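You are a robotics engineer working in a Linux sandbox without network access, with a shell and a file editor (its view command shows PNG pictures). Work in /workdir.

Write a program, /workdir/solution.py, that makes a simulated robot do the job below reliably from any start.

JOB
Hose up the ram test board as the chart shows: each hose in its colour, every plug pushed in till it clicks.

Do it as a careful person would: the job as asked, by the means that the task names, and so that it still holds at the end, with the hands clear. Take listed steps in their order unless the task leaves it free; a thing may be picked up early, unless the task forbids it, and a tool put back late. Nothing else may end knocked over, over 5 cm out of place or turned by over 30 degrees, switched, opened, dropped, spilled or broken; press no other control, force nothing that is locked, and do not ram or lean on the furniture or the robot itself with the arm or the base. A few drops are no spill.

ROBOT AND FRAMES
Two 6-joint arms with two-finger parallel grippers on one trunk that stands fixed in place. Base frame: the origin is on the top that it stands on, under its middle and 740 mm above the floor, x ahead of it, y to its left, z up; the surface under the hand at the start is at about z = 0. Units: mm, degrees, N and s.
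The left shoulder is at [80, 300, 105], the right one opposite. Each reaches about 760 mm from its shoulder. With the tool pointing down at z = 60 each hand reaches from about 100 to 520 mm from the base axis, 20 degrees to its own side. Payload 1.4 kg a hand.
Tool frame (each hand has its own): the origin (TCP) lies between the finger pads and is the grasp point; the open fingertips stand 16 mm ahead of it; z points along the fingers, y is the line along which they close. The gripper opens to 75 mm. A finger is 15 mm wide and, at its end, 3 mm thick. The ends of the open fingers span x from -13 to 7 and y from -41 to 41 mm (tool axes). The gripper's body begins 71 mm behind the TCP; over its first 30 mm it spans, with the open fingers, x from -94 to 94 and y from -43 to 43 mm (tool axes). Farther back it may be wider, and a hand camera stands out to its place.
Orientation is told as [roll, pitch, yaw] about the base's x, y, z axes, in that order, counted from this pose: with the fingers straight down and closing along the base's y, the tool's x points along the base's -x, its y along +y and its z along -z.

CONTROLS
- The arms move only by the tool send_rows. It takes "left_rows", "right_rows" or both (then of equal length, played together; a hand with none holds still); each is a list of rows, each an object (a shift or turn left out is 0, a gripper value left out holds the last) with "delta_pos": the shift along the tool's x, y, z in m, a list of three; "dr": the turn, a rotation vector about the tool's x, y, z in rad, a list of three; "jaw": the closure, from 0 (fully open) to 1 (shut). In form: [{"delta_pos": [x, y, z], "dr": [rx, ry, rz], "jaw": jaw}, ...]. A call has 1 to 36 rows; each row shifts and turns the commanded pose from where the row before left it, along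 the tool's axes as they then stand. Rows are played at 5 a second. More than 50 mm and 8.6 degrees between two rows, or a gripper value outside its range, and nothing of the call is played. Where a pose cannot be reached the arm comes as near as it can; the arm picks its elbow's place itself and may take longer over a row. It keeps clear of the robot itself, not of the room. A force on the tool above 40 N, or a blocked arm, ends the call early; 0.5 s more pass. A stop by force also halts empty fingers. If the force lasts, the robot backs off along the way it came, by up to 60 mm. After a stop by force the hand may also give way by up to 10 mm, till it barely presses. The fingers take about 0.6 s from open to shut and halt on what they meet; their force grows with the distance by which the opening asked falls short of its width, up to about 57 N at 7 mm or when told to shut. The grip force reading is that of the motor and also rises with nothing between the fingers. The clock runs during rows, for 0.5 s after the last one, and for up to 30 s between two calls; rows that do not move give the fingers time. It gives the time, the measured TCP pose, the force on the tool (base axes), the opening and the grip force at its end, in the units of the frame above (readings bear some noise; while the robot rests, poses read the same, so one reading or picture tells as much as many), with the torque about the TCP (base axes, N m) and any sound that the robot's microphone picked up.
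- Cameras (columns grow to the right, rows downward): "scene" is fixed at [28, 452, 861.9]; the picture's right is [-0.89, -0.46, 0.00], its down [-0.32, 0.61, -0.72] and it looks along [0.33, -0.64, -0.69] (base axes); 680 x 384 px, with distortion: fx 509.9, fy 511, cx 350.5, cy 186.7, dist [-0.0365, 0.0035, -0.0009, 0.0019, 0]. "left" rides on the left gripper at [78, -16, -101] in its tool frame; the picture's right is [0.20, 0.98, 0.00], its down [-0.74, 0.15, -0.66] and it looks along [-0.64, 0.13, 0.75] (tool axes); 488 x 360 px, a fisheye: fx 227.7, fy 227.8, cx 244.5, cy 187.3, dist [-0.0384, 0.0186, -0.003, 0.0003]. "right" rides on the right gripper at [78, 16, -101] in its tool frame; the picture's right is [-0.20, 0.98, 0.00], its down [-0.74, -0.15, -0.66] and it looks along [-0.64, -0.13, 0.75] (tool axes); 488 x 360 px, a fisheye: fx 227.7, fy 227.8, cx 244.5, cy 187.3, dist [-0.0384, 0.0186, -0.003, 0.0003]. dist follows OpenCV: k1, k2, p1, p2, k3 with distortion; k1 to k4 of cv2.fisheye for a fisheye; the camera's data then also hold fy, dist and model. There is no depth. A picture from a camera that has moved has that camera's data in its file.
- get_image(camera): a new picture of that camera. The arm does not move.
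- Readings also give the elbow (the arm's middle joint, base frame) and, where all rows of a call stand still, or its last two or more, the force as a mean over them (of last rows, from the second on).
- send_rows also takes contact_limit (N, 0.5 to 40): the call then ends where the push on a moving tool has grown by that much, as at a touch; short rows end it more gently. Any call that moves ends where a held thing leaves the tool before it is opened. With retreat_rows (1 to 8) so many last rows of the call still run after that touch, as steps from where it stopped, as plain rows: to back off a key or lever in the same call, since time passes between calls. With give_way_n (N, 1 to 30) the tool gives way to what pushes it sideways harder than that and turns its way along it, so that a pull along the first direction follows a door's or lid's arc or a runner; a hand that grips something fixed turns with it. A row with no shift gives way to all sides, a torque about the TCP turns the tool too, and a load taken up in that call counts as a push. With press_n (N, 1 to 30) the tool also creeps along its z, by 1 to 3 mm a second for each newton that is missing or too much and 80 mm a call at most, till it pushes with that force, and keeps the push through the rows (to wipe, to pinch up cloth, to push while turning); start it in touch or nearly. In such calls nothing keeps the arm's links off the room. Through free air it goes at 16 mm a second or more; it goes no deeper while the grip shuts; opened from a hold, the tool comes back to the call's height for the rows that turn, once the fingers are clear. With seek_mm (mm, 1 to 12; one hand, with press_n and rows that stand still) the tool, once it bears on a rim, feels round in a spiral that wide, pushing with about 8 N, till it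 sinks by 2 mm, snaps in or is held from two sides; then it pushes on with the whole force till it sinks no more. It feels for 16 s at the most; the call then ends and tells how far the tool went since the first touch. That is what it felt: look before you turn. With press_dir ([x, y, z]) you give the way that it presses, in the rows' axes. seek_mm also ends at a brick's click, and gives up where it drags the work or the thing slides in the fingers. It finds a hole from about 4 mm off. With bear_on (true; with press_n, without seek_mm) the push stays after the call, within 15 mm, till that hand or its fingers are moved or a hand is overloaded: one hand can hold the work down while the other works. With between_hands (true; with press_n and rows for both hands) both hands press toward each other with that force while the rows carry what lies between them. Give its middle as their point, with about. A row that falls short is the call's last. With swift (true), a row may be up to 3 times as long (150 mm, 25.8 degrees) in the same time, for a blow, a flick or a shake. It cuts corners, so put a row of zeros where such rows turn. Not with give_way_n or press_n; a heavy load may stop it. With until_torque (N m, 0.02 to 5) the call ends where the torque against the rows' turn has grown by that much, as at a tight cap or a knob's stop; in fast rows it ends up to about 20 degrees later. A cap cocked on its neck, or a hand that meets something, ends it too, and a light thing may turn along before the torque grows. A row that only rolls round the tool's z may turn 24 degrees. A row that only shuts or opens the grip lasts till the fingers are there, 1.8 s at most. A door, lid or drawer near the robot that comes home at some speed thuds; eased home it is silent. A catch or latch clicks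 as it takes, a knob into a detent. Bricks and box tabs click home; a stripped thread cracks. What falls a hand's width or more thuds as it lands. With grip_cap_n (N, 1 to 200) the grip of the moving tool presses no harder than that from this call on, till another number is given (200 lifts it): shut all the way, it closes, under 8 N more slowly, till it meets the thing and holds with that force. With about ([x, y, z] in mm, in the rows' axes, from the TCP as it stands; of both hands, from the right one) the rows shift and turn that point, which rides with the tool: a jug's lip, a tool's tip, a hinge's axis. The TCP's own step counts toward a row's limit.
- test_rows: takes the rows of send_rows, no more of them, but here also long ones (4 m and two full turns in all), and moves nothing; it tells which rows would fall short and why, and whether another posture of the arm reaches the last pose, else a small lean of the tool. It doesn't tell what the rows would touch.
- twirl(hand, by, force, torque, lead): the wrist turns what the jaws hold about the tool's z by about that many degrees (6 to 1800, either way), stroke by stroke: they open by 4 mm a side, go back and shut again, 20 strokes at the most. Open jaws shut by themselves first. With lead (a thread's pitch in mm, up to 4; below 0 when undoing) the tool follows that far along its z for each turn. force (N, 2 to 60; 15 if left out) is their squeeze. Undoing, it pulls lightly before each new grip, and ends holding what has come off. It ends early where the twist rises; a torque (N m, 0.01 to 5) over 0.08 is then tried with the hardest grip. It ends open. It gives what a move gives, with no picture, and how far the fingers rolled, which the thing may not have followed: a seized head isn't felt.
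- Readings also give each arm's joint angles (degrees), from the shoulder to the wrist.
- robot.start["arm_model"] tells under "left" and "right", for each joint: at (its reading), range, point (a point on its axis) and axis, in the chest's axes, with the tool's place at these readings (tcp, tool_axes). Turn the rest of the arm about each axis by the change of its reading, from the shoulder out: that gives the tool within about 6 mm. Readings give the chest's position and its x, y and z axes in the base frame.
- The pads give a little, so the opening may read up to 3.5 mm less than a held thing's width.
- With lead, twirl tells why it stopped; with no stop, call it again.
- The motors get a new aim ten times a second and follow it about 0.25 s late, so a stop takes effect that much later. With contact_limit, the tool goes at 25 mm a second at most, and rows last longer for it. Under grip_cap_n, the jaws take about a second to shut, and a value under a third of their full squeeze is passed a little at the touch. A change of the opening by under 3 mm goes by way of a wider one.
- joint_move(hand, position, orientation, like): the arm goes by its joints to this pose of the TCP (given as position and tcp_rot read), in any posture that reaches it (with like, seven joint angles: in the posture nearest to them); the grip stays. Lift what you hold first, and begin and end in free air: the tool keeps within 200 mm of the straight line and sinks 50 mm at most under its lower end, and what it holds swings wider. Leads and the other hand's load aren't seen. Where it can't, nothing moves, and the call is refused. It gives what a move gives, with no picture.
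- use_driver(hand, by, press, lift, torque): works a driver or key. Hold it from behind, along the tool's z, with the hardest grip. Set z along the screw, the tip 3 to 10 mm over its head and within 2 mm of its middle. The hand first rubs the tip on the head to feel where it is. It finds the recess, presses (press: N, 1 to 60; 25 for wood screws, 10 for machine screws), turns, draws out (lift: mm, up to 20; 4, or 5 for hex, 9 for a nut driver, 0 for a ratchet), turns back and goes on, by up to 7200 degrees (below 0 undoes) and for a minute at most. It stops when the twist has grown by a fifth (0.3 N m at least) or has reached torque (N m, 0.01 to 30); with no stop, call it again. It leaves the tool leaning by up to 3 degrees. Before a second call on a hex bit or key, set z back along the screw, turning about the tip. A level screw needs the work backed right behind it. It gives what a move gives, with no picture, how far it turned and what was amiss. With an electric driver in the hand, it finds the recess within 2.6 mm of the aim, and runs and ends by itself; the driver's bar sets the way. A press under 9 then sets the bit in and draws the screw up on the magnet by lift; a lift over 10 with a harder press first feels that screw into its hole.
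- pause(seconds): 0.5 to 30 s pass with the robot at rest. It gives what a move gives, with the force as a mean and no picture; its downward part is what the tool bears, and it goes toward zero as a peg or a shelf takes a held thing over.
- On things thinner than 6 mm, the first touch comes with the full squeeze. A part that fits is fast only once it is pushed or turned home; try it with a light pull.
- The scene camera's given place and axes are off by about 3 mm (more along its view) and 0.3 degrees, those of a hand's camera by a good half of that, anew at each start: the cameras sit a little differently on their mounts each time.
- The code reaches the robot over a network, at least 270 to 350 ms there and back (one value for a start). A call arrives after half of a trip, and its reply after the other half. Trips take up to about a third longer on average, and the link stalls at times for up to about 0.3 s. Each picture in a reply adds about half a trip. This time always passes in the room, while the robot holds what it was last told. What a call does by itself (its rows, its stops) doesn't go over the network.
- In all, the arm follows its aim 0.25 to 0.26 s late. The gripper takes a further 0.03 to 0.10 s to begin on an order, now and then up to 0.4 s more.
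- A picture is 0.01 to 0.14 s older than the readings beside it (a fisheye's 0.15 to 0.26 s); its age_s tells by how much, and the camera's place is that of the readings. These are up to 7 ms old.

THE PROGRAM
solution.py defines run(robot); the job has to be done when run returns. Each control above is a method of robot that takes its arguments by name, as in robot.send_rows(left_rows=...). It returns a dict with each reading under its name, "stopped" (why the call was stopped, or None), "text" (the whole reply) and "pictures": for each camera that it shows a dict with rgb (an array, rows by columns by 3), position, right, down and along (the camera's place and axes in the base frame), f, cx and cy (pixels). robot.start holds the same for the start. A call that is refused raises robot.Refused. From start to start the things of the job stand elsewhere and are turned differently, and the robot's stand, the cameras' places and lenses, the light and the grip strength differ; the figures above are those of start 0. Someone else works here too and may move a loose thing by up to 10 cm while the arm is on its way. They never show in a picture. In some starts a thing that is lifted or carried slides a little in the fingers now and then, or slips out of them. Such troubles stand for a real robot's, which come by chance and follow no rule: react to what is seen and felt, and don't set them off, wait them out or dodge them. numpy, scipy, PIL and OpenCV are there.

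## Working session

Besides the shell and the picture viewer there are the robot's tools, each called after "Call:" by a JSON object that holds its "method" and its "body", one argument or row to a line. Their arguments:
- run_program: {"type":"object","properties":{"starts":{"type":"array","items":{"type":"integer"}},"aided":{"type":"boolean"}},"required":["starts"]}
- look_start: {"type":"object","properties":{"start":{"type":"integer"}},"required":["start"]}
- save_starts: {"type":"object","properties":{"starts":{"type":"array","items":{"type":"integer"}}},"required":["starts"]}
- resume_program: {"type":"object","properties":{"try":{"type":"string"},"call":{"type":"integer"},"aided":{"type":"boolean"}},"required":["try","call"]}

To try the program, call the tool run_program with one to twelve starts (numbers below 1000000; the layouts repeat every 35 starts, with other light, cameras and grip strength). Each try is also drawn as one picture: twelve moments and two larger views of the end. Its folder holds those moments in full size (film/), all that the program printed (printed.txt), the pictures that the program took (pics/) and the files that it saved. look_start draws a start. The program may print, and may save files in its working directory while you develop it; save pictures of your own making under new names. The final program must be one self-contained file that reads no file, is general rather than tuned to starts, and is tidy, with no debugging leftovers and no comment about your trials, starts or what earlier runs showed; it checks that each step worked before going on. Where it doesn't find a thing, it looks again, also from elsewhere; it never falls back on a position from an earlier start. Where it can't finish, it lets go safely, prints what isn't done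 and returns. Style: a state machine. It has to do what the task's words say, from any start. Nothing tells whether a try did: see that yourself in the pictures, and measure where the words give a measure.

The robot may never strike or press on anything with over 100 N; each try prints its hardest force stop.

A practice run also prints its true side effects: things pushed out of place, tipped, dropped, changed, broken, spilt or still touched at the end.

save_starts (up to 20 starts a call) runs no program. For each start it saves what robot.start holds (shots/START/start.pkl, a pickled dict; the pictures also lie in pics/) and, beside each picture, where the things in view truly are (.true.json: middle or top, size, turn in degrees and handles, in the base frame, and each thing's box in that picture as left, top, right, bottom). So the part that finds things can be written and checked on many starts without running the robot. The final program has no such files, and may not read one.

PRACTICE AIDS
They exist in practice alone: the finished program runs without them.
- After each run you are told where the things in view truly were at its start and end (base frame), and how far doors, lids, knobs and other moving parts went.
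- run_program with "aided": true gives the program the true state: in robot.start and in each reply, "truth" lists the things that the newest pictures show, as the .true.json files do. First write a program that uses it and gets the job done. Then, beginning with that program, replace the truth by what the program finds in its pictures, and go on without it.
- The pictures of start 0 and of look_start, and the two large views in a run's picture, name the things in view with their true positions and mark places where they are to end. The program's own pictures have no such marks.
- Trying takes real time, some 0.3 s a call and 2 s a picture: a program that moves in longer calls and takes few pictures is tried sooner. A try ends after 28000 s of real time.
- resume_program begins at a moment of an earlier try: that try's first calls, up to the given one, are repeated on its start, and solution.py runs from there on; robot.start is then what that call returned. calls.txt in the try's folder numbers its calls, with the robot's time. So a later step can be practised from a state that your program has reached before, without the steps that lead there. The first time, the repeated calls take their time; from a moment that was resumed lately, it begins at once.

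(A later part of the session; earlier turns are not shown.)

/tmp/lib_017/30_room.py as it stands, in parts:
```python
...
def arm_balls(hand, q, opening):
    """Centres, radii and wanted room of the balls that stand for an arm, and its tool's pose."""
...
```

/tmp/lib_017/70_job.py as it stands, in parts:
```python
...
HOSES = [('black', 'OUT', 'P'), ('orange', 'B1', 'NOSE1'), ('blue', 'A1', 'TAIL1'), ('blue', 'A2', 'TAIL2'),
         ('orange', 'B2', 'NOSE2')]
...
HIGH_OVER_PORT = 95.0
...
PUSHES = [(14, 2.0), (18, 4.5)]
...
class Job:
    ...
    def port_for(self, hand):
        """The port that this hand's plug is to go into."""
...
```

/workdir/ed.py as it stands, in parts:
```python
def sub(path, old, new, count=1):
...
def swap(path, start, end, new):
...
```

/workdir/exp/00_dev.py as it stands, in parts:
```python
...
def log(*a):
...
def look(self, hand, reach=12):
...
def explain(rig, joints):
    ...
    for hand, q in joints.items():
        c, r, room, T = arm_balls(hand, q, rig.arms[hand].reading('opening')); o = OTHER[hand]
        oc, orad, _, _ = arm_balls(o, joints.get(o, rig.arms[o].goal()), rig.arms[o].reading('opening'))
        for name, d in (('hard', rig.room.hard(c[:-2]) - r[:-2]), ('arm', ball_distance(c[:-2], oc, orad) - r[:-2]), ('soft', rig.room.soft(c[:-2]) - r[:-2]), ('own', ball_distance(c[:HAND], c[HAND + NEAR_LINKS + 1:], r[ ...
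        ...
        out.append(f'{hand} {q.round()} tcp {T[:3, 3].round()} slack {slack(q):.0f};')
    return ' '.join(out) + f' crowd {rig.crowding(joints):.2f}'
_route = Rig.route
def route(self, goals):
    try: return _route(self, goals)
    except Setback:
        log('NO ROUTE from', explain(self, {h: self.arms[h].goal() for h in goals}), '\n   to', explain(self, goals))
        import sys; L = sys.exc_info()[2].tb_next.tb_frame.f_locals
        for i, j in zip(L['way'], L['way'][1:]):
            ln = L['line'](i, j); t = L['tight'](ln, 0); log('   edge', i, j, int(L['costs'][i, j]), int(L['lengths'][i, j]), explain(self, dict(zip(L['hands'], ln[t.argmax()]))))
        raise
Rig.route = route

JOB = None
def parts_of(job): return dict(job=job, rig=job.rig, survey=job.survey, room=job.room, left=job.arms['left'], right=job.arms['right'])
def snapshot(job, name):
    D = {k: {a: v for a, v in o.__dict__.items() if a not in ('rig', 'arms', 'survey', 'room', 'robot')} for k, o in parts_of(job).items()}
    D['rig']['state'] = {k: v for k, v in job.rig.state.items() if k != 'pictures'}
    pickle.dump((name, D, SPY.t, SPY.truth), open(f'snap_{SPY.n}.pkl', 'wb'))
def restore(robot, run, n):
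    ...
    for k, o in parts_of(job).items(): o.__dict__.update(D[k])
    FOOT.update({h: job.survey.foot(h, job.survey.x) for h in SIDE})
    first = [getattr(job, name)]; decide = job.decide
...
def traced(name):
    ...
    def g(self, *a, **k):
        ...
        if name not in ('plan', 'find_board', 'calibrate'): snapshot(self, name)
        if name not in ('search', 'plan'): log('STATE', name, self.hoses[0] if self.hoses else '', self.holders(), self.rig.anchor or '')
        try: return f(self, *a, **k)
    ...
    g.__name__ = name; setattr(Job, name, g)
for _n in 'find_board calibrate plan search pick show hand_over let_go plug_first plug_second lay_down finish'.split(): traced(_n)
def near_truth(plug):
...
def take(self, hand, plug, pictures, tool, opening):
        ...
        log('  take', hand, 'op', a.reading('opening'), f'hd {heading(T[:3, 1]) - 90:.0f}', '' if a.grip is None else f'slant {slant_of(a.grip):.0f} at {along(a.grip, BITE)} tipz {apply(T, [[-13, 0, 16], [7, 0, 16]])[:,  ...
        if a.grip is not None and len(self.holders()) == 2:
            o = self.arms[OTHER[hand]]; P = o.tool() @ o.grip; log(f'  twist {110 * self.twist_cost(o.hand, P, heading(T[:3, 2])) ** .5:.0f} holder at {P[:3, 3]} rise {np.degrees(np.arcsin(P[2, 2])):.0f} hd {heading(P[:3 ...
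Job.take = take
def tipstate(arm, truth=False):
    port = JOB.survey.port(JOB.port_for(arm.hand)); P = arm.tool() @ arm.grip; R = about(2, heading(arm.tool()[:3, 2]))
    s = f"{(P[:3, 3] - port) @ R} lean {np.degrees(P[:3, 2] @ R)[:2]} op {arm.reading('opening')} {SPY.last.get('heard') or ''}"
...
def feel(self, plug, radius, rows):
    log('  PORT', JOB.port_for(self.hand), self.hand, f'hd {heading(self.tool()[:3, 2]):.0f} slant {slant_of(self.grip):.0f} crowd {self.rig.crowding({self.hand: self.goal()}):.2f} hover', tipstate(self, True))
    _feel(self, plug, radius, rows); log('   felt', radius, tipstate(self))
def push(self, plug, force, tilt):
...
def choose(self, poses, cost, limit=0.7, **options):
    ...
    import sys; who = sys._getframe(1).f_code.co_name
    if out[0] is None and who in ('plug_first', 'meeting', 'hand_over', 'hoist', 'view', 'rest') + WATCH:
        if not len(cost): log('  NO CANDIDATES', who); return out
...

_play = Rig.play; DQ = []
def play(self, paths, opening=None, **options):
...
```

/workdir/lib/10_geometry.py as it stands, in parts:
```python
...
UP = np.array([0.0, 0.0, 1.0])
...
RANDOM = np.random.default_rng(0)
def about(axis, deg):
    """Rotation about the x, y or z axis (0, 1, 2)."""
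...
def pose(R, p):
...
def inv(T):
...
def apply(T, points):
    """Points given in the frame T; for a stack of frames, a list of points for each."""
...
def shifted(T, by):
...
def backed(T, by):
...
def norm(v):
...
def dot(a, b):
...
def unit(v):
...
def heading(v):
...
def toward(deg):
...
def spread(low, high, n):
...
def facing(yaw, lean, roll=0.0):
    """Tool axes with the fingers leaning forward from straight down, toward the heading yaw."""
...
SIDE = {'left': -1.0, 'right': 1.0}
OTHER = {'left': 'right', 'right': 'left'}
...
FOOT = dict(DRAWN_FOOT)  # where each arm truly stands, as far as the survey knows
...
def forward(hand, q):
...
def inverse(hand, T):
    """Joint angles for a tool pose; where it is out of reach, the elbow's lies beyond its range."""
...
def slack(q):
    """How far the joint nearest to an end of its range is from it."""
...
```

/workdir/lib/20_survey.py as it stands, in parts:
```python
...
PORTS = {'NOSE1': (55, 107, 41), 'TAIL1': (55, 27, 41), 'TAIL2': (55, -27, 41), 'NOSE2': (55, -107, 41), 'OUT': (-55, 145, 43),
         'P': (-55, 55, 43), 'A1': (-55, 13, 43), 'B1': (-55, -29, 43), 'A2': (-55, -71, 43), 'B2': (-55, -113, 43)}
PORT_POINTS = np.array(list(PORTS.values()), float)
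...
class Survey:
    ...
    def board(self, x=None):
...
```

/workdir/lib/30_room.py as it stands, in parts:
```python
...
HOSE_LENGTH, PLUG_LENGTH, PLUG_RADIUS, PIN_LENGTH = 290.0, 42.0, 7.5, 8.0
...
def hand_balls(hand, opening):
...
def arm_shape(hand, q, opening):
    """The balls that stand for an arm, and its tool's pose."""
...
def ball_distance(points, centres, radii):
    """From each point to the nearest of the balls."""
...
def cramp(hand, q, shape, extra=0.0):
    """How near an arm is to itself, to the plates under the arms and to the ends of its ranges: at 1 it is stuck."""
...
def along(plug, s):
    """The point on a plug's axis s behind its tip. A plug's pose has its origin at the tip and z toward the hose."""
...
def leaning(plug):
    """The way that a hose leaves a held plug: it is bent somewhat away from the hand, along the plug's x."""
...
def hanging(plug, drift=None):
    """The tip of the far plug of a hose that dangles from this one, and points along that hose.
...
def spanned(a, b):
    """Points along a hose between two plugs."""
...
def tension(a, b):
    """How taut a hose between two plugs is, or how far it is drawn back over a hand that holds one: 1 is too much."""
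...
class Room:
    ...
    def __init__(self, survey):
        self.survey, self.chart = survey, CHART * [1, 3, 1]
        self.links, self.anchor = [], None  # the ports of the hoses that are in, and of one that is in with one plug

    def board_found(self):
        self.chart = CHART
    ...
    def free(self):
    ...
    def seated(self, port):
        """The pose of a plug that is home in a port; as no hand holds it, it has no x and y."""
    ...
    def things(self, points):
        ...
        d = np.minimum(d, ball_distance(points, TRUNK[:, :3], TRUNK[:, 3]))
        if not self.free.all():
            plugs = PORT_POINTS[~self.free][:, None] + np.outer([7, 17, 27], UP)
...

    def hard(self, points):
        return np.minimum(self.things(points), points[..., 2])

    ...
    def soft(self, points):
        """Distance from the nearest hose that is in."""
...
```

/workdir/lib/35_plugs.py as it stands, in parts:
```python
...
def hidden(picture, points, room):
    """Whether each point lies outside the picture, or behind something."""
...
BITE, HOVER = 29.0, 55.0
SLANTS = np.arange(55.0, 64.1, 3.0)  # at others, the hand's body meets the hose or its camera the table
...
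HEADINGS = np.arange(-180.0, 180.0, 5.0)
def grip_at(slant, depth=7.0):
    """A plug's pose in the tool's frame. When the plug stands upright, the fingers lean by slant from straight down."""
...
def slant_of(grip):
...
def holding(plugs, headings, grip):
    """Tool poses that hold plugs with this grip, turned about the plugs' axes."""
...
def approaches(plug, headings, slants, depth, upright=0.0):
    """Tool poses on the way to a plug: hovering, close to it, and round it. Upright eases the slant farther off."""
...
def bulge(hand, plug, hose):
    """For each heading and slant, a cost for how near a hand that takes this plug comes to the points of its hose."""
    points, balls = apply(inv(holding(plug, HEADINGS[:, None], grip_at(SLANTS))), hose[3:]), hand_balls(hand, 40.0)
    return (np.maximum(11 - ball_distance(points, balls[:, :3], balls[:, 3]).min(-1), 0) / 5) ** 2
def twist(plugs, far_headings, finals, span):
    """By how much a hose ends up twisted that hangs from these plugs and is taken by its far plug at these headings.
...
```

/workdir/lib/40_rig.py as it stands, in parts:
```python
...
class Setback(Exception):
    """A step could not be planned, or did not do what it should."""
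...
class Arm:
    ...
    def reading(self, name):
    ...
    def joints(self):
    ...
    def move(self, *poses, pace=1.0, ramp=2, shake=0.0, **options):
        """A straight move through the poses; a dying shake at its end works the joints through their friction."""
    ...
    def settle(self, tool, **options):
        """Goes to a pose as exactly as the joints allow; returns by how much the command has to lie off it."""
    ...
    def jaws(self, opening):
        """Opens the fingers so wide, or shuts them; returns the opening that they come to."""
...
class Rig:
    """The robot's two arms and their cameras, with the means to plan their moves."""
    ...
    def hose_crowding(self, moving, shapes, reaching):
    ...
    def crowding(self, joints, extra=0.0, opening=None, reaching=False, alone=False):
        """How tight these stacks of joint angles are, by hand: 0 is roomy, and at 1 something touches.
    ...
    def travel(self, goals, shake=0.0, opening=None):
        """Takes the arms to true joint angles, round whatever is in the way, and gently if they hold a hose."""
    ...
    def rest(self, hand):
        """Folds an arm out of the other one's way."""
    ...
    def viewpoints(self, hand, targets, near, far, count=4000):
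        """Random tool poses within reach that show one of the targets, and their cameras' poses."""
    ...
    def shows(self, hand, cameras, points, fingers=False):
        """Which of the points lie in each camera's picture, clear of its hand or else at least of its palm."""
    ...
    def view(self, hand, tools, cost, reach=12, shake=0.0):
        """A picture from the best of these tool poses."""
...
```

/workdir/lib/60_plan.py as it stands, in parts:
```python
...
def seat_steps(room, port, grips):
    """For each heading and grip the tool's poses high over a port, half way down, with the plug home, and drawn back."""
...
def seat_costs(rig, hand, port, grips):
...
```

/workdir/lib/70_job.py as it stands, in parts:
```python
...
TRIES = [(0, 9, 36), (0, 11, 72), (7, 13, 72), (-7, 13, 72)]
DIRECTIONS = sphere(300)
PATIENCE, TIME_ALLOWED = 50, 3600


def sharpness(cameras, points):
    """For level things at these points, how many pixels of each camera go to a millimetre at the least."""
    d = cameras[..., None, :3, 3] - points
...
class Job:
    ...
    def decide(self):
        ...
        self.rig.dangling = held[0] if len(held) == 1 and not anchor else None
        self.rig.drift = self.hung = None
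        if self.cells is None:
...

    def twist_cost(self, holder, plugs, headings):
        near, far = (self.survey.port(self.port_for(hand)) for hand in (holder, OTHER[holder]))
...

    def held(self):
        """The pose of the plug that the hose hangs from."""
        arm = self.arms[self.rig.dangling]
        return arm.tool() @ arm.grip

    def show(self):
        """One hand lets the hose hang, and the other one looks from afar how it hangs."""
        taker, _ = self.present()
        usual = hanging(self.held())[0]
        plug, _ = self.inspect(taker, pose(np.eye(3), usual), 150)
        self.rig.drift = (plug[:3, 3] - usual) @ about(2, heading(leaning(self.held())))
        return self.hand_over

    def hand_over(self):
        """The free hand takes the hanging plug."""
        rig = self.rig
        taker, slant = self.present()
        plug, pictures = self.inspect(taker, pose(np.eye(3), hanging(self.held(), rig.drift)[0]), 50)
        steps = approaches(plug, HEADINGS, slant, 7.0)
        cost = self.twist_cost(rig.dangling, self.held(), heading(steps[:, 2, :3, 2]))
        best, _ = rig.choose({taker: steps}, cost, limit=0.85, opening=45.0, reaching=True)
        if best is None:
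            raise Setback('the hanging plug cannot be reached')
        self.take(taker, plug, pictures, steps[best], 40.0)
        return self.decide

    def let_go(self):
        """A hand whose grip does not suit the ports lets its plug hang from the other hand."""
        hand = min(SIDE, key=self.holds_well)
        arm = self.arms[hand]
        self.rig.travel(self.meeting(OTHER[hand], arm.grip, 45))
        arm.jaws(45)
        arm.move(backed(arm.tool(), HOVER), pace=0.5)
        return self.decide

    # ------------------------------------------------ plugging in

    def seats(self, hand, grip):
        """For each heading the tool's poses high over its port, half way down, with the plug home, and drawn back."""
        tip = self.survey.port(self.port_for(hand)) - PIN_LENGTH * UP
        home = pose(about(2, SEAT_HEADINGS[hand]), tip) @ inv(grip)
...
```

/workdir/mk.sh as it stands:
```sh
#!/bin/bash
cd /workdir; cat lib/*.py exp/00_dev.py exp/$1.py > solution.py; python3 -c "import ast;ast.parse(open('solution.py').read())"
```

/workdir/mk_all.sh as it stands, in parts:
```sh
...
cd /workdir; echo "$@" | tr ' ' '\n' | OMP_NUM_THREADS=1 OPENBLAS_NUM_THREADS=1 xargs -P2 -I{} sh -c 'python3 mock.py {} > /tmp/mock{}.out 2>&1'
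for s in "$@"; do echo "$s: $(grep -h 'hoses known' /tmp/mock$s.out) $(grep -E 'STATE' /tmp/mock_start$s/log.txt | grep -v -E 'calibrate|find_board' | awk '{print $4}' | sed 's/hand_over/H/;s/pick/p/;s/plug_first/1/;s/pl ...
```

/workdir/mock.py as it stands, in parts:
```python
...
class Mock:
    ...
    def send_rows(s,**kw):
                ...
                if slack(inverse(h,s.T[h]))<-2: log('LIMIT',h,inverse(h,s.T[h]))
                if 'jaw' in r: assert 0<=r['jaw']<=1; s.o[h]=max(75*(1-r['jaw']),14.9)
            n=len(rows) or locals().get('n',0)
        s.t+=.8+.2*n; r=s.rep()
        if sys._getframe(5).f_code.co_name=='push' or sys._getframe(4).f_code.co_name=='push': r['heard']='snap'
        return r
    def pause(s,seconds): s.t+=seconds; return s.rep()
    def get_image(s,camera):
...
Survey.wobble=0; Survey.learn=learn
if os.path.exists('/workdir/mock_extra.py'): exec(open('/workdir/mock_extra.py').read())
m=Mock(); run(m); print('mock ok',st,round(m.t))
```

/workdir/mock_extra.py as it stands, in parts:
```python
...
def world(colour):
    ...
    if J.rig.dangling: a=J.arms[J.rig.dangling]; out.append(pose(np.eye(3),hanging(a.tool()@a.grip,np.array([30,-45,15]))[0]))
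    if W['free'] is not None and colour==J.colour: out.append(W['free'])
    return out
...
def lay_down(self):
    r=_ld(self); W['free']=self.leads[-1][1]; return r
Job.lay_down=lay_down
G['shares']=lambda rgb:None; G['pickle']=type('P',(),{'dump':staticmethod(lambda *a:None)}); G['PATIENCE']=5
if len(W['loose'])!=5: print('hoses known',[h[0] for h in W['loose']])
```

```bash
cd /workdir; python3 - <<'E'
from ed import *
J='lib/70_job.py'
sub('lib/35_plugs.py','hose[3:]), hand_balls','hose), hand_balls')
R='lib/30_room.py'
sub(R,"of one that is in with one plug\n","of one that is in with one plug\n        self.reached_for = None  # the port of a plug that is to be taken, and so is not in the way\n")
swap(R,'        if not self.free.all():','    def hard(','''        taken = ~self.free & [port != self.reached_for for port in PORTS]
        if taken.any():
            plugs = PORT_POINTS[taken][:, None] + np.outer([7, 17, 27], UP)
            d = np.minimum(d, ball_distance(p, plugs.reshape(-1, 3), PLUG_RADIUS))
        return d

''')
sub(J,'self.rig.drift = self.hung = None','self.rig.drift = self.hung = self.room.reached_for = None')
swap(J,'    def twist_cost(',None,'''    def held(self):
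        """The pose of the plug that the hose hangs from."""
        return self.arms[self.rig.dangling].plug()

    def twist_cost(self, holder, plugs, headings):
        if not (self.holds_well(holder) and all(map(self.reaches, SIDE))):
            return 0.0
        seats = self.seat(holder), self.seat(OTHER[holder])
        near, far = (self.survey.port(seat.port) for seat in seats)
        finals = [HEADINGS[seat.costs.min(1).argmin()] for seat in seats]
        return (twist(plugs, headings, finals, heading(far - near)) / 130) ** 2

    def meeting(self, holder, grip, tilt, count=40000):
        """Joint angles for the holder and for the other hand, which is at the hanging plug with this grip."""
        rig, other = self.rig, OTHER[holder]
        tools, plugs = self.high_poses(holder, 2 * count)
        tips = hanging(plugs, rig.drift)[0]
        high = np.flatnonzero((tips[:, 2] > 40) & (tips[:, 2] < 170))
        if not len(high):
            raise Setback('the hose does not hang as it should')
        some, turns = RANDOM.choice(high, count), RANDOM.choice(len(HEADINGS), count)
        tools, plugs, tips = tools[some], plugs[some], tips[some]
        if self.hung:
            others, cost = holding(plugs @ self.hung.plug, HEADINGS[turns], grip), self.hung.costs[turns]
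        else:
            tilts = spread([-tilt, -tilt, 0], [tilt, tilt, 0], count)
            others = holding(pose(Rot.from_rotvec(tilts, degrees=True).as_matrix(), tips), HEADINGS[turns], grip)
            cost = norm(tilts) / 15 + 0.8 * np.cos(np.radians(HEADINGS[turns] - heading(leaning(plugs))))
        detour = rig.detour(holder, tools)
        cost = (cost + self.twist_cost(holder, plugs, heading(others[:, :3, 2])) + detour + 2 * (detour > 0.01)
                + 3 * (self.room.hard(tips * [1, 1, 0] + 60 * UP) < 55) + np.maximum(140 - self.room.soft(tips), 0) / 30
                + np.maximum(22 - slack(inverse(other, others)), 0) / 4 + ((norm(tips - FOOT[other]) - 300) / 120) ** 2
                + np.maximum(15 - slack(inverse(holder, tools)), 0) / 4 + np.maximum(140 - tools[:, 0, 3], 0) / 30
                + self.setbacks * spread(0, 0.3, count))
        best, _ = rig.choose({holder: np.stack([tools, tools], 1), other: np.stack([backed(others, HOVER), others], 1)},
                             cost, limit=0.8, extra=12.0, opening=45.0, reaching=True)
        if best is None:
            raise Setback('there is no place where the hands can meet')
        return {holder: inverse(holder, tools[best]), other: inverse(other, others[best])}

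    def approach(self, hand, plug, costs, opening):
        """The best approach to a plug that hangs or stands, given a cost for each heading and slant, and its cost."""
        steps = approaches(plug, HEADINGS[:, None], SLANTS, 7.0).reshape(-1, 3, 4, 4)
        costs = (costs + self.suiting(hand)).ravel() + self.rig.detour(hand, steps[:, 0]) / 2
        if self.rig.dangling:
            costs += self.twist_cost(self.rig.dangling, self.held(), heading(steps[:, 2, :3, 2]))
        best, cost = self.rig.choose({hand: steps}, costs, limit=0.85, opening=opening, reaching=True)
        return None if best is None else steps[best], cost

    def hand_over(self):
        """One hand lets the hose hang, and the other one takes its far plug. If that hangs badly, it is shown anew."""
        rig, holder, known = self.rig, self.rig.dangling, self.hung
        taker = OTHER[holder]
        slant = self.suiting(taker).argmin()
        goal = self.meeting(holder, grip_at(SLANTS[slant]), 0)[holder]
        if np.abs(goal - self.arms[holder].goal()).max() > 0.1:
            rig.rest(taker)
            rig.travel({holder: goal})
            rig.pause(7)
        held = self.held()
        usual = hanging(held)[0]
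        plug, pictures = self.inspect(taker, *((held @ known.plug, 50) if known else (pose(np.eye(3), usual), 150)))
        costs = bulge(taker, plug, trace(pictures, self.colour, plug))
        rig.drift = (plug[:3, 3] - usual) @ about(2, heading(leaning(held)))
        self.hung = Hung(inv(held) @ plug, costs[:, slant])
        steps, cost = self.approach(taker, plug, costs, 45.0)
        if cost > 7 and not known:
            return self.hand_over
        if cost > 14:
            raise Setback('the hanging plug cannot be reached')
        self.take(taker, plug, pictures, steps, 40.0)
        return self.decide

    def let_go(self):
        """A hand whose grip does not suit its port lets its plug hang from the other hand."""
        hand = min(SIDE, key=self.holds_well)
        arm = self.arms[hand]
        self.rig.travel(self.meeting(OTHER[hand], arm.grip, 45))
        self.seats = None
        arm.jaws(45)
        arm.move(backed(arm.tool(), HOVER), pace=0.5)
        return self.decide

    # ------------------------------------------------ plugging in

    def clicks(self, arm, plug, radius, rows):
        """One try at the port under the tip of this plug's pose; tells whether the plug clicked home."""
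        aim = shifted(plug, arm.settle(shifted(plug, 7 * UP) @ inv(arm.grip)))
        before = len(self.rig.sounds)
        try:
            arm.feel(aim, radius, rows)
            aim = shifted(aim, (arm.plug() - plug)[:3, 3] * [1, 1, 0])
            for force, tilt in PUSHES:
                if 'snap' not in self.rig.sounds[before:]:
                    arm.push(aim, force, tilt)
        except Setback:
            if 'snap' not in self.rig.sounds[before:] and (arm.grip is None or not arm.sure):
                raise
        return 'snap' in self.rig.sounds[before:]

    def push_in(self, hand, home):
        """Brings the plug down into its port till it clicks, lets go and draws the hand back."""
        arm, port = self.arms[hand], self.seat(hand).port
        arm.move(shifted(home, 30 * UP), pace=0.6, shake=0.5)
        self.rig.look(hand)
        plug = pose(about(2, heading(home[:3, 2])), self.survey.port(port))
        for pitch, radius, rows in TRIES:
            if self.clicks(arm, plug @ pose(about(1, pitch), BITE * (UP - about(1, pitch) @ UP)), radius, rows):
                break
            arm.move(shifted(arm.tool(), (PIN_LENGTH + 10) * UP), pace=0.3)
        else:
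            arm.sure, arm.barred = False, np.vstack([arm.barred, inverse(hand, home)])
            arm.move(shifted(home, HIGH_OVER_PORT * UP), pace=0.6)
            raise Setback(f'the plug does not go into {port}')
        if self.room.anchor:
            self.room.links.append(self.hoses.pop(0)[1:])
            self.seats, self.missing, self.checked, self.retakes, self.setbacks = None, None, False, 0, 0
        self.room.anchor = None if self.room.anchor else port
        arm.jaws(26)
        arm.move(backed(arm.tool(), HOVER), pace=0.5)

    def stations(self, hand, grip, steps, costs, count=40000):
        """The best of these steps at a port, and joint angles at which the other hand holds the hose off this one."""
        waiter, tip = self.arms[OTHER[hand]], (steps[0, 2] @ grip)[:3, 3]
        waits = pose(facing(spread(-150, 150, count), spread(0, 85, count), spread(-90, 90, count)),
                     tip + spread([-220, -220, 80], [220, 220, 340], count))
        waits = waits[slack(inverse(waiter.hand, waits)) > 8]
        plugs, turns = waits @ waiter.grip, RANDOM.choice(np.flatnonzero(costs < costs.min() + 1.5), len(waits))
        cost = (costs[turns] + 10 * tension(steps[turns, ::2] @ grip, plugs[:, None]).max(1) ** 2 - plugs[:, 2, 2]
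                - dot(unit(plugs[:, :3, 3] - tip), toward(HEADINGS[turns])) + self.rig.detour(waiter.hand, waits))
        best, _ = self.rig.choose({hand: steps[turns, :3], waiter.hand: np.stack([waits] * 3, 1)}, cost, limit=0.9)
        if best is None:
            raise Setback('there is no place for both hands over the board')
        return steps[turns[best]], inverse(waiter.hand, waits[best])

    def plug_first(self):
        """Both hands carry the hose over the board, and one of them plugs in."""
        hand = self.seats[0].hand
        (high, _, home, _), wait = self.stations(hand, self.arms[hand].grip, *self.seatings(hand))
        self.rig.travel({hand: inverse(hand, high), OTHER[hand]: wait})
        self.push_in(hand, home)
        return self.decide

    def plug_second(self):
        hand, = self.holders()
        self.rig.rest(OTHER[hand])
        steps, costs = self.seatings(hand)
        high, _, home, _ = steps[np.argmin(costs + self.setbacks * spread(0, 0.3, len(costs)))]
        self.rig.travel({hand: inverse(hand, high)})
        self.push_in(hand, home)
        return self.decide

    # ------------------------------------------------ when one plug is in, and the other one cannot follow at once

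    def lay_down(self, count=3000):
        """Stands the free plug on the table, where the hand that reaches its port can take it."""
        rig, (hand,), spots = self.rig, self.holders(), []
        arm, anchor = self.arms[hand], self.room.seated(self.room.anchor)
        rig.rest(OTHER[hand])
        for bearing, (span, lean) in product(np.arange(0, 360, 12), ((165, 20), (215, 35))):
            plug = pose(about(2, bearing) @ about(1, lean), anchor[:3, 3] * [1, 1, 0] - span * toward(bearing) + 3 * UP)
            hose = spanned(plug, anchor)
            if self.room.hard(plug[:3, 3] + 40 * UP) > 35 and self.room.soft(hose[:9]).min() > 0:
                tilts = Rot.from_rotvec(spread([-25, -30, 0], [25, 30, 0], count), degrees=True)
                tools = holding(plug @ pose(tilts.as_matrix(), np.zeros(3)), spread(-180, 180, count), arm.grip)
                best, cost = rig.choose({hand: np.stack([shifted(tools, 70 * UP), shifted(tools, 4 * UP)], 1)},
                                        np.degrees(tilts.magnitude()) / 12, limit=0.85)
                if best is not None:
                    steps = approaches(plug, HEADINGS, SLANTS[2], 7.0)
                    cost += rig.choose({OTHER[hand]: steps}, bulge(OTHER[hand], plug, hose)[:, 2], alone=True)[1]
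                    spots.append((cost, tools[best], plug))
        cost, tool, plug = min(spots, key=lambda spot: spot[0], default=(np.inf, None, None))
        if cost == np.inf:
            raise Setback('there is no place to put the plug down')
        rig.travel({hand: inverse(hand, shifted(tool, 70 * UP))})
        arm.move(tool, pace=0.4)
        self.chosen, self.retakes = (OTHER[hand], plug), 3
        arm.jaws(40)
        arm.move(backed(tool, HOVER), pace=0.4)
        return self.decide

    def take_standing(self, hand, guess, radius):
        """Takes a plug that stands on the table or in a port; returns the pose that has it drawn up along its axis."""
        plug, pictures = self.inspect(hand, guess, radius)
        steps, _ = self.approach(hand, plug, bulge(hand, plug, trace(pictures, self.colour, plug)), 32.0)
        if steps is None:
            raise Setback('the plug cannot be reached')
        self.take(hand, plug, pictures, steps, 32.0)
        return shifted(steps[-1], HIGH_OVER_PORT * plug[:3, 2])

    def retake(self):
        hand, guess = self.chosen
        self.retakes -= 1
        self.rig.rest(OTHER[hand])
        self.arms[hand].move(self.take_standing(hand, guess, 70), pace=0.4)
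        return self.decide

    def unplug(self):
        """Draws the plug that is in out again, so that the hose can be begun anew."""
        rig, room, grips = self.rig, self.room, grip_at(SLANTS[2:3])
        port = room.reached_for = room.anchor
        self.hoses, self.seats = make_plan(rig, self.hoses, {self.colour})
        costs = {hand: seat_costs(rig, hand, port, grips)[:, 0] for hand in SIDE if hand not in self.holders()}
        hand = min(costs, key=lambda hand: costs[hand].min())
        rig.rest(hand if self.holders() else OTHER[hand])
        if self.holders():
            rig.travel({OTHER[hand]: self.stations(hand, grips[0], seat_steps(room, port, grips)[:, 0], costs[hand])[1]})
        high = self.take_standing(hand, pose(np.eye(3), room.seated(port)[:3, 3]), 20)
        room.anchor, self.retakes, before = None, 0, rig.sounds
        self.arms[hand].move(high, pace=0.2)
        rig.sounds = before
        if self.holders() == [hand]:
            self.hoist(hand, high[:3, 3])
        return self.decide

    # ------------------------------------------------ the end

    def check(self):
        """Looks at the board from several sides; a hose that has left one of its ports bare is to be done again."""
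        rig, room, bare = self.rig, self.room, set()
        ports, seen, eyes = apply(self.survey.board(), PORT_POINTS), np.zeros(len(PORTS)), []
        for hand in sorted([*SIDE] * 2, key=lambda hand: (self.arms[hand].resting, hand)):
            rig.rest(OTHER[hand])
            tools, cameras = rig.viewpoints(hand, ports, 200, 340)
            cost = sum(np.maximum(2 - norm(cameras[:, :3, 3] - eye) / 75, 0) for eye in eyes)
            cost -= (rig.shows(hand, cameras, ports) & (sharpness(cameras, ports) > 0.55)) @ (~room.free / (1 + seen))
            picture = rig.view(hand, tools, cost)
            shown = (sharpness(picture.T, ports) > 0.5) & ~hidden(picture, ports + 40 * UP, room)
            bare |= {name for name, port, good in zip(PORTS, ports, shown) if good and is_bare(picture, port)}
            seen, eyes = seen + shown, eyes + [picture.T[:3, 3]]
        rig.sounds, self.checked = '', True
        undone = [hose for hose in HOSES if hose[1:] in room.links and bare & set(hose[1:])]
        if room.anchor in bare:
            room.anchor = None
        if undone and not room.anchor:
            room.links.remove(undone[0][1:])
            room.anchor = min(set(undone[0][1:]) - bare, default=None)
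            self.hoses, self.seats, self.unseen = undone[:1] + self.hoses, None, self.likely()
            raise Setback(f'the {self.colour} hose has come out')
        return self.decide

    def finish(self):
        """Lowers and lets go of whatever is still held, takes both hands away from the work and tells what is left."""
        rig = self.rig
        for hand in self.holders():
            arm = self.arms[hand]
            lower = shifted(arm.tool(), -np.outer(np.arange(0, 300, 10), UP))
            clear = rig.crowding({hand: inverse(hand, lower)}, alone=True) < 0.8
            with suppress(Setback, rig.robot.Refused):
                arm.move(lower[max(np.argmin(np.r_[clear, False]) - 1, 0)], pace=0.5)
            with suppress(Setback, rig.robot.Refused):
                arm.jaws(45)
        rig.dangling = None
        for hand in [*SIDE] * 3:
            with suppress(Setback, rig.robot.Refused):
                rig.rest(hand)
        for colour, *ports in self.hoses:
            print(f'Not done: the {colour} hose from {ports[0]} to {ports[1]}')
''')
sub(J,'''PATIENCE, TIME_ALLOWED = 50, 3600
''','''PATIENCE, TIME_ALLOWED = 50, 3600

# How a hose was seen to hang: its far plug's pose in the held plug's frame, and a cost for taking it at each heading.
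Hung = namedtuple('Hung', 'plug costs')
''')

D='exp/00_dev.py'
sub(D,"c, r, room, T = arm_balls(hand, q,","c, r, room, T = arm_shape(hand, q,")
sub(D,"oc, orad, _, _ = arm_balls(o,","oc, orad, _, _ = arm_shape(o,")
sub(D,"    return ' '.join(out) + f' crowd {rig.crowding(joints):.2f}'","""    shapes = {h: arm_shape(h, joints.get(h, a.goal()), a.reading('opening')) for h, a in rig.arms.items()}
    return ' '.join(out) + f' crowd {rig.crowding(joints):.2f} hose {rig.hose_crowding(joints, shapes, False):.2f} cramp {max(cramp(h, q, shapes[h]) for h, q in joints.items()):.2f}'""")
swap(D,'_route = Rig.route','JOB = None','''_route = Rig.route
def route(self, goals):
    try: way = _route(self, goals)
    except Setback:
        log('NO ROUTE from', explain(self, {h: self.arms[h].goal() for h in goals}), '\\n   to', explain(self, goals))
        import sys; L = sys.exc_info()[2].tb_next.tb_frame.f_locals
        for a, b in zip(L['way'], L['way'][1:]):
            ln = L['line'](a, b); t = L['tight'](ln, 0); log('   edge', len(ln), explain(self, dict(zip(goals, ln[t.argmax()]))))
        raise
    Q = {h: np.concatenate([np.linspace(a[h], b[h], 15) for a, b in zip(way, way[1:])]) for h in goals}; t = self.crowding(Q); i = t.argmax()
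    if t[i] > max(0.55, t[0] + 0.05, t[-1] + 0.05): log('   tight way', TAG[0], f'{i}/{len(t)} ends {t[0]:.2f} {t[-1]:.2f}', explain(self, {h: q[i] for h, q in Q.items()}))
    return way
Rig.route = route

''')
sub(D,"    pickle.dump((name, D, SPY.t","    for k in ('seats', 'hung'):\n        v = D['job'][k]; D['job'][k] = v and ([tuple(s) for s in v] if k == 'seats' else tuple(v))\n    pickle.dump((name, D, SPY.t")
sub(D,"    FOOT.update({h: job.survey.foot","    job.seats = job.seats and [Seat(*s) for s in job.seats]; job.hung = job.hung and Hung(*job.hung)\n    FOOT.update({h: job.survey.foot")
sub(D,"'find_board calibrate plan search pick show hand_over let_go plug_first plug_second lay_down finish'","'find_board calibrate plan search pick hand_over let_go plug_first plug_second lay_down retake unplug check finish'")
sub(D,"self.rig.anchor or '')","self.room.anchor or '')")
sub(D,"port = JOB.survey.port(JOB.port_for(arm.hand))","port = JOB.survey.port(JOB.seat(arm.hand).port)")
sub(D,"log('  PORT', JOB.port_for(self.hand),","log('  PORT', JOB.seat(self.hand).port,")
sub(D,"crowd {self.rig.crowding({self.hand: self.goal()}):.2f} hover', tipstate(self, True))","hover', tipstate(self, True), '|', explain(self.rig, {self.hand: self.goal()}))")
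sub(D,"        if a.grip is not None and len(self.holders()) == 2:","        if a.grip is not None and len(self.holders()) == 2 and TAG[0] == 'hand_over':")
sub(D,"{110 * self.twist_cost","{130 * self.twist_cost")
sub(D,"who in ('plug_first', 'meeting', 'hand_over',","who in ('stations', 'meeting', 'approach',")
sub(D,"_play = Rig.play;",'''_make_plan = make_plan
def make_plan(rig, hoses, colours):
    order, seats = _make_plan(rig, hoses, colours)
    log('PLAN', [h[1] for h in order], [f'{s.hand} {s.port} hd {HEADINGS[s.costs.min(1).argmin()]:.0f} c {s.costs.min():.1f}' for s in seats]); return order, seats
_trace = trace; HOSE = [None]
def trace(pictures, colour, plug):
    HOSE[0] = out = _trace(pictures, colour, plug)
    for p in pictures: PICS[p.n]['hose'] = out
    return out
_approach = Job.approach
def approach(self, hand, plug, costs, opening):
    steps, cost = _approach(self, hand, plug, costs, opening)
    if steps is not None:
        b = hand_balls(hand, 40.); log(f'  approach cost {cost:.1f} clear {ball_distance(apply(inv(steps[2]), HOSE[0]), b[:, :3], b[:, 3]).min() - 3:.0f} bulge {norm(apply(inv(plug), HOSE[0][-1])[:2]):.0f} slant {slant_of(inv(steps[2]) @ plug):.0f} tight {self.rig.crowding({hand: inverse(hand, steps)}, reaching=True, opening=opening).max():.2f}')
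    return steps, cost
Job.approach = approach
_stations = Job.stations
def stations(self, hand, grip, steps, costs):
    st, wait = _stations(self, hand, grip, steps, costs); o = self.arms[OTHER[hand]]; P = forward(o.hand, wait) @ o.grip; H = st[2] @ grip
    log(f'  wait at {(P[:3, 3] - H[:3, 3]) @ H[:3, :3]} axis {P[:3, 2] @ H[:3, :3]} tension {tension(st[:3] @ grip, P[None] + 0 * st[:3]).max():.2f}', explain(self.rig, {hand: inverse(hand, st[2]), o.hand: wait})); return st, wait
Job.stations = stations
_is_bare = is_bare
def is_bare(picture, port):
    out = _is_bare(picture, port); i = norm(apply(JOB.survey.board(), PORT_POINTS) - port).argmin()
    if out != JOB.room.free[i]: log('   port', list(PORTS)[i], 'BARE' if out else 'free but not seen so')
    return out
_play = Rig.play;''')

M='mock.py'
sub(M,"    def pause(s,seconds)","    def joint_move(s,**kw): s.t+=1; return s.rep()\n    def pause(s,seconds)")
sub(M,"s.o[h]=max(75*(1-r['jaw']),14.9)","s.o[h]=max(75*(1-r['jaw']),13.5)")
sub(M,"        if sys._getframe(5)","        fault(s,r)\n        if sys._getframe(5)")
X='mock_extra.py'
sub(X,"    if W['free'] is not None and","    if J.room.reached_for: out.append(pose(np.eye(3),J.room.seated(J.room.anchor)[:3,3]))\n    if W['free'] is not None and")
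sub(X,"W['free']=self.leads[-1][1]","W['free']=self.chosen[1]")
sub(X,"G['shares']=","""G['_trace']=lambda pictures,colour,plug: along(plug,np.linspace(42,154,25)[:,None])+np.linspace(0,1,25)[:,None]**2*np.random.normal(0,12,3)
FAULT=os.environ.get('FAULT',''); W['n']=0; W['bare']=set()
def fault(s,r):
    J=G['JOB']; tag=G['TAG'][0]
    if tag=='plug_second' and J.holders() and len(J.room.links)==2 and not W['n']:
        h=J.holders()[0]
        if FAULT=='slip': W['n']=1; s.o[h]=r[h+'_opening']=0
        if FAULT=='slide': W['n']=1; s.o[h]=r[h+'_opening']=4.6
        if FAULT=='pop': W['n']=1; r['heard']='pop'; W['bare']={J.room.links[0][0]}
def _is_bare(picture,port):
    J=G['JOB']; i=norm(apply(J.survey.board(),PORT_POINTS)-port).argmin(); name=list(PORTS)[i]
    if J.room.free[i]: W['bare'].discard(name)
    return J.room.free[i] or name in W['bare']
G['_is_bare']=_is_bare
_up=Job.unplug
def unplug(self): W['bare']=set(); return _up(self)
Job.unplug=unplug
G['shares']=""")
sub('mk_all.sh',"s/finish/F/","s/finish/F/;s/unplug/UP/;s/retake/RT/;s/check/C/")
sub('exp/e8.py','1400, 7','2600, 12')
E
./mk.sh e8; time ./mk_all.sh 2 0; cat /tmp/mock2.out; tail -n 60 /tmp/mock_start2/log.txt | cut -c1-260
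```

```text
2:  pH12pHLGH12pH12pH12pH12CF [309 1024] END left 0 real 105 cpu 104
0:  pH1LDRT2pHH12pH12pH12pH12CF [295 983] END left 0 real 79 cpu 78
mock ok 2 1024
[182 588] STATE plug_first ('orange', 'NOSE2', 'B2') ['left', 'right'] 
[182 588]   wait at [119.  133.9  62.9] axis [-0.1 -0.   1. ] tension 0.06 hard 10@0 right [ 13.  33.  87.  55.  29. -85.] tcp [442. -88.  62.] slack 27; left [ 61. -15. 133.  10. 114.  12.] tcp [281.  18. 124.] slack 42; crowd 0.13 hose 0.06 cramp -1.98
[189 608]   PORT NOSE2 right hd 100 slant 61 hover [-0.  0.  7.] lean [ 0. -0.] op 13.5  truth [-71.9 -45.2 -54. ] z 15.0 tilt 91 | right [ 13.  32.  84.  58.  29. -85.] tcp [442. -88.  77.] slack 27; crowd 0.00 hose 0.00 cramp -1.87
[190 617]    felt 9 [ -4.8   3.1 -12.4] lean [ 1.8 -1.1] op 13.5 
[191 622]    push 14 [-4.8  3.1 -6. ] lean [ 0. -0.] op 13.5 snap
[193 625] STATE plug_second ('orange', 'NOSE2', 'B2') ['left'] NOSE2
[200 649]   PORT B2 left hd 10 slant 61 hover [-0.  0.  7.] lean [ 0. -0.] op 13.5  truth [154.6 -85.1 -56. ] z 15.0 tilt 91 | soft 8@10 left [ 71.  33.  84.  47. 150.  72.] tcp [322. -84.  78.] slack 28; crowd 0.40 hose 0.00 cramp -2.26
[201 658]    felt 9 [ -4.9   3.5 -13.3] lean [ 1.8 -1.4] op 13.5 
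[202 663]    push 14 [-4.9  3.4 -6. ] lean [ 0. -0.] op 13.5 snap
[204 666] PLAN ['OUT', 'NOSE1'] ['right P hd -10 c 3.0', 'left OUT hd -75 c 0.0']
[204 666] STATE pick ('black', 'OUT', 'P') [] 
[204 666]   inspect left [323.1 271.    7.5] hd 5
[209 681]   found [323.1 271.    7.5] off [0. 0. 0.] hd 5 tilt 90 scores [0.9, 0.9] truth black [ 0.9 -0.  -0.5] tilt 92 yaw -85.0
[211 687]   exact [0. 0. 0.] 0.0 [0.9, 0.9, 0.9, 0.9]
[211 687]   exact [0. 0. 0.] 0.0 [0.9]
[214 696]   take left op 13.5 hd 5 slant 64 at [-5.   0.   9.5] tipz -1.8 crowd 0.93
[216 705] STATE hand_over ('black', 'OUT', 'P') ['left'] 
[219 723]   inspect right [ 327.7 -293.    79.6] hd 0
[225 735]   found [ 285.  -326.2   94.6] off [-42.7 -33.2  15. ] hd 0 tilt 0 scores [0.9, 0.9] truth orang [ 27.  -19.8 -86.6] tilt 91 yaw -88.0
[225 735]   held [ 319.4 -153.4  258.2] x_z -0.24 rise 73 drift [ 30. -45.  15.]
[225 735]   approach cost 0.4 clear 16 bulge 20 slant 61 tight 0.07
[227 739]   exact [0. 0. 0.] 0.0 [0.9, 0.9, 0.9, 0.9]
[230 750]   take right op 13.5 hd 35 slant 61 at [-5.  0.  7.] tipz 87.7 crowd 0.89
[230 750]   twist 41 holder at [ 319.4 -153.4  258.2] rise 73 hd -104
[230 750] STATE plug_first ('black', 'OUT', 'P') ['left', 'right'] 
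[230 750]   wait at [125.5  94.2  66.7] axis [0.1 0.1 1. ] tension 0.02 hard 8@0 soft 2@29 right [ 71.  34.  85.  45. 150.  72.] tcp [322.  86.  63.] slack 28; left [  0.  22.  90.  46.  28. -57.] tcp [472. 168. 130.] slack 26; crowd 0.46 hose 0.02 cramp -1.94
[238 776]   PORT P right hd -10 slant 61 hover [-0. -0.  7.] lean [0. 0.] op 13.5  truth [-38.2 182.1 -64. ] z 7.0 tilt 92 | soft 3@29 right [ 71.  33.  83.  48. 150.  72.] tcp [322.  86.  78.] slack 28; crowd 0.45 hose 0.00 cramp -2.24
[239 785]    felt 9 [ -4.9  -3.4 -13.4] lean [1.8 1.4] op 13.5 
[240 790]    push 14 [-4.9 -3.4 -6. ] lean [0. 0.] op 13.5 snap
[242 793] STATE plug_second ('black', 'OUT', 'P') ['left'] P
[248 810]   PORT OUT left hd -70 slant 64 hover [-0. -0.  7.] lean [0. 0.] op 13.5  truth [-92.3  27.2 -64. ] z 7.0 tilt 92 | left [ -2. -15. 143.  19.  31. -53.] tcp [326. 185.  79.] slack 29; crowd 0.00 hose 0.00 cramp -2.41
[249 819]    felt 9 [ -5.2  -3.8 -10.7] lean [1.8 1.4] op 13.5 
[250 823]    push 14 [-5.2 -3.8 -6. ] lean [0. 0.] op 13.5 snap
[252 827] PLAN ['NOSE1'] ['right B1 hd 0 c 2.9', 'left NOSE1 hd -85 c 0.1']
[252 827] STATE pick ('orange', 'NOSE1', 'B1') [] 
[253 831]   inspect right [ 312.  -346.7    7.5] hd 2
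[257 841]   found [ 312.  -346.7    7.5] off [0. 0. 0.] hd 2 tilt 90 scores [0.9, 0.9] truth orang [-0.   0.7  0.5] tilt 91 yaw -88.0
[259 846]   exact [0. 0. 0.] 0.0 [0.9, 0.9, 0.9, 0.9]
[259 846]   exact [0. 0. 0.] 0.0 [0.9]
[262 855]   take right op 13.5 hd 2 slant 64 at [-5.   0.   9.5] tipz -1.8 crowd 0.93
[264 864] STATE hand_over ('orange', 'NOSE1', 'B1') ['right'] 
[268 887]   inspect left [173.3  19.2 146.8] hd 0
[272 898]   found [170.5  73.2 161.8] off [-2.7 54.  15. ] hd 0 tilt 0 scores [0.9, 0.9] truth orang [  -3.5 -232.2 -154.8] tilt 92 yaw -95.0
[272 898]   held [303.4 -51.9 365.6] x_z -0.37 rise 35 drift [ 30. -45.  15.]
[272 898]   approach cost 0.4 clear 7 bulge 27 slant 61 tight 0.00
[274 902]   exact [0. 0. 0.] 0.0 [0.9, 0.9, 0.9, 0.9]
[277 912]   take left op 13.5 hd -30 slant 61 at [-5.  0.  7.] tipz 154.9 crowd 0.82
[277 912]   twist 44 holder at [303.4 -51.9 365.6] rise 35 hd 168
[277 912] STATE plug_first ('orange', 'NOSE1', 'B1') ['left', 'right'] 
[277 912]   wait at [146.7  12.8 134.5] axis [-0.5 -0.1  0.9] tension 0.00 hard 10@15 soft 3@29 right [ 67.  10. 125.   6. 146.  46.] tcp [319.   1.  64.] slack 32; soft 3@23 left [ 24.  26.  66.  61.  44. -90.] tcp [465.  20. 196.] slack 27; crowd 0.46 hose 0
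[284 940]   PORT B1 right hd -0 slant 64 hover [-0. -0.  7.] lean [0. 0.] op 13.5  truth [ 167. -141.  -56.] z 15.0 tilt 91 | soft 4@25 right [ 67.   8. 123.  10. 146.  46.] tcp [319.   1.  79.] slack 32; crowd 0.44 hose 0.00 cramp -2.79
[285 948]    felt 9 [ -5.6  -4.4 -13. ] lean [1.9 1.7] op 13.5 
[286 953]    push 14 [-5.6 -4.4 -6. ] lean [0. 0.] op 13.5 snap
[288 956] STATE plug_second ('orange', 'NOSE1', 'B1') ['left'] B1
[295 977]   PORT NOSE1 left hd -85 slant 61 hover [-0. -0.  7.] lean [0. 0.] op 13.5  truth [-143.6 -103.9  -62. ] z 7.0 tilt 92 | left [  5.  20. 104.  39.  30. -70.] tcp [439. 146.  76.] slack 28; crowd 0.00 hose 0.00 cramp -2.31
[296 986]    felt 9 [ -4.9  -3.6 -12. ] lean [1.8 1.3] op 13.5 
[297 991]    push 14 [-5.  -3.5 -6. ] lean [0. 0.] op 13.5 snap
[299 994] STATE check  [] 
[308 1019] STATE finish  [] 
[309 1024] END left 0 real 105 cpu 104
real	1m47.049s
user	2m59.549s
sys	0m3.062s
```

```bash
cd /workdir; time ./mk_all.sh 7 28 29 8;  grep -h "tight way\|NO CHOICE\|NO ROUTE" /tmp/mock_start{7,28,29,8,0,2}/log.txt | cut -c1-250
```

```text
7:  pH12pHLGH12pHLGHLGHLGHLGHLGHLGHLGHLGHHLGHLGHLGHLGHLGHLGHLGHLGHLGHLGHLGHLGHLGHLGHLGHLGHLGHLGHLGHLGHLGHLGHLGHLGHLGHLGHLGHLG [751 2601] END left 3 real 330 cpu 325
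      1 SETBACK hand_over there is no free way for the arm line [1568, 1872, 1430, 1124, 1077, 1817, 1072] ['inspect',
      1 SETBACK search no blue plug is to be seen within reach line [1404] []
28:  pH12pHLGH12pH12pH12ppHLGHLGHLGHLGHLGHLGHLGHLGHLGHLGHLGHLGHLGHLGHLGHLGHLGHLGHLGHLGHLGHLGHLGHLGHLGHLGHLGHLGHLGHLGH [753 2601] END left 1 real 259 cpu 258
      1 SETBACK pick the orange plug is not where it was expected line [1470, 1872, 1440] ['inspect', 'inspect']
29:  pHH12pHLGH12pHLGH12pHLGHHHHHHHLGHLGHHLGHLGHLGHHLGHHLGH12pHLGH12CF [536 1865] END left 0 real 251 cpu 249
      5 SETBACK hand_over there is no free way for the arm line [1563, 1096, 1077, 1817, 1072] ['rest', 'travel', 'rou
8:  pH12pH12ppHLGH12pH12pH12CF [321 1091] END left 0 real 102 cpu 101
      1 SETBACK pick the blue plug is not where it was expected line [1470, 1872, 1440] ['inspect', 'inspect']
[319 1075] NO ROUTE from left [  2. -22.  97.  80.  64. -34.] tcp [269. 243. 244.] slack 8; crowd 0.22 hose -0.00 cramp 0.22 
[691 2390]    tight way hand_over 23/60 ends 0.35 0.00 left [ 73. -41. 124.  74. 128.  73.] tcp [172. 167. 175.] slack 14; crowd 0.89 hose 0.89 cramp -0.49
[69 214]   NO CHOICE approach 13 [1.72, 1.85, 1.71] own 13@43 right [ 54. -62. 152.  58. 137.  50.] tcp [ 210. -263.   96.] slack 23; crowd 1.85 hose 0.14 cramp 1.85
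[282 945] NO ROUTE from right [137.  10. 125.  83. 129. -40.] tcp [  43. -110.  108.] slack 5; crowd 0.57 hose 0.12 cramp 0.57 
[282 945] NO ROUTE from right [137.  10. 125.  83. 129. -40.] tcp [  43. -110.  108.] slack 5; crowd 0.57 hose 0.12 cramp 0.57 
[282 945] NO ROUTE from right [137.  10. 125.  83. 129. -40.] tcp [  43. -110.  108.] slack 5; crowd 0.57 hose 0.12 cramp 0.57 
[282 945] NO ROUTE from right [137.  10. 125.  83. 129. -40.] tcp [  43. -110.  108.] slack 5; crowd 0.57 hose 0.12 cramp 0.57 
[282 945] NO ROUTE from right [137.  10. 125.  83. 129. -40.] tcp [  43. -110.  108.] slack 5; crowd 0.57 hose 0.12 cramp 0.57 
[282 945]    tight way hand_over 24/60 ends 0.57 0.00 hard 2@29 right [124. -24. 106.  75. 114. -36.] tcp [ 23. -84. 225.] slack 13; crowd 0.77 hose 0.00 cramp -0.40
[291 983]   NO CHOICE approach 9 [2.03, 2.06, 1.85] own 8@42 right [ 57. -66. 155.  57. 136.  47.] tcp [ 206. -256.   86.] slack 20; crowd 2.06 hose 0.28 cramp 2.06
[328 1119]   NO CHOICE approach 3 [3.0, 3.85, 3.52] own -34@43 right [ 24. -77. 150.  56. 113.  17.] tcp [ 204. -295.  117.] slack 11; crowd 3.85 hose 0.29 cramp 3.85
[385 1325]   NO CHOICE approach 7 [3.09, 3.46, 3.13] own -25@43 right [ 46. -76. 152.  54. 119.  23.] tcp [ 200. -249.  105.] slack 12; crowd 3.46 hose 0.28 cramp 3.46
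[402 1383]    tight way hand_over 20/45 ends 0.12 0.00 right [ 37. -41. 121.  79. 132.  71.] tcp [ 226. -277.  193.] slack 9; crowd 0.55 hose 0.55 cramp 0.07
[409 1411]   NO CHOICE approach 8 [2.46, 2.91, 2.66] own -12@43 right [ 49. -70. 150.  57. 128.  34.] tcp [ 205. -260.  111.] slack 18; crowd 2.91 hose 0.28 cramp 2.91
[526 1832]    tight way check 1/45 ends 1.12 0.00 hard 13@48 left [ 97.  28.  85.  62. 151.  83.] tcp [ 135. -117.  106.] slack 26; crowd 1.21 hose 0.00 cramp -1.74
[164 517]    tight way hand_over 17/30 ends 0.00 0.00 right [ 28. -13.  65.  70. 143.  24.] tcp [ 341. -290.  429.] slack 18; crowd 0.57 hose 0.57 cramp -1.01
[256 863]    tight way plug_second 29/45 ends 0.00 0.44 left [ 91.  22.  76.  45. 143.  47.] tcp [ 166. -169.  192.] slack 35; crowd 0.89 hose 0.89 cramp -2.42
[276 920]    tight way plug_second 14/30 ends 0.53 0.28 left [ 38.  52.  52.  14.  44. -33.] tcp [ 507. -177.  137.] slack 32; crowd 0.59 hose 0.59 cramp -2.75
real	8m31.774s
user	15m23.009s
sys	0m10.567s
```

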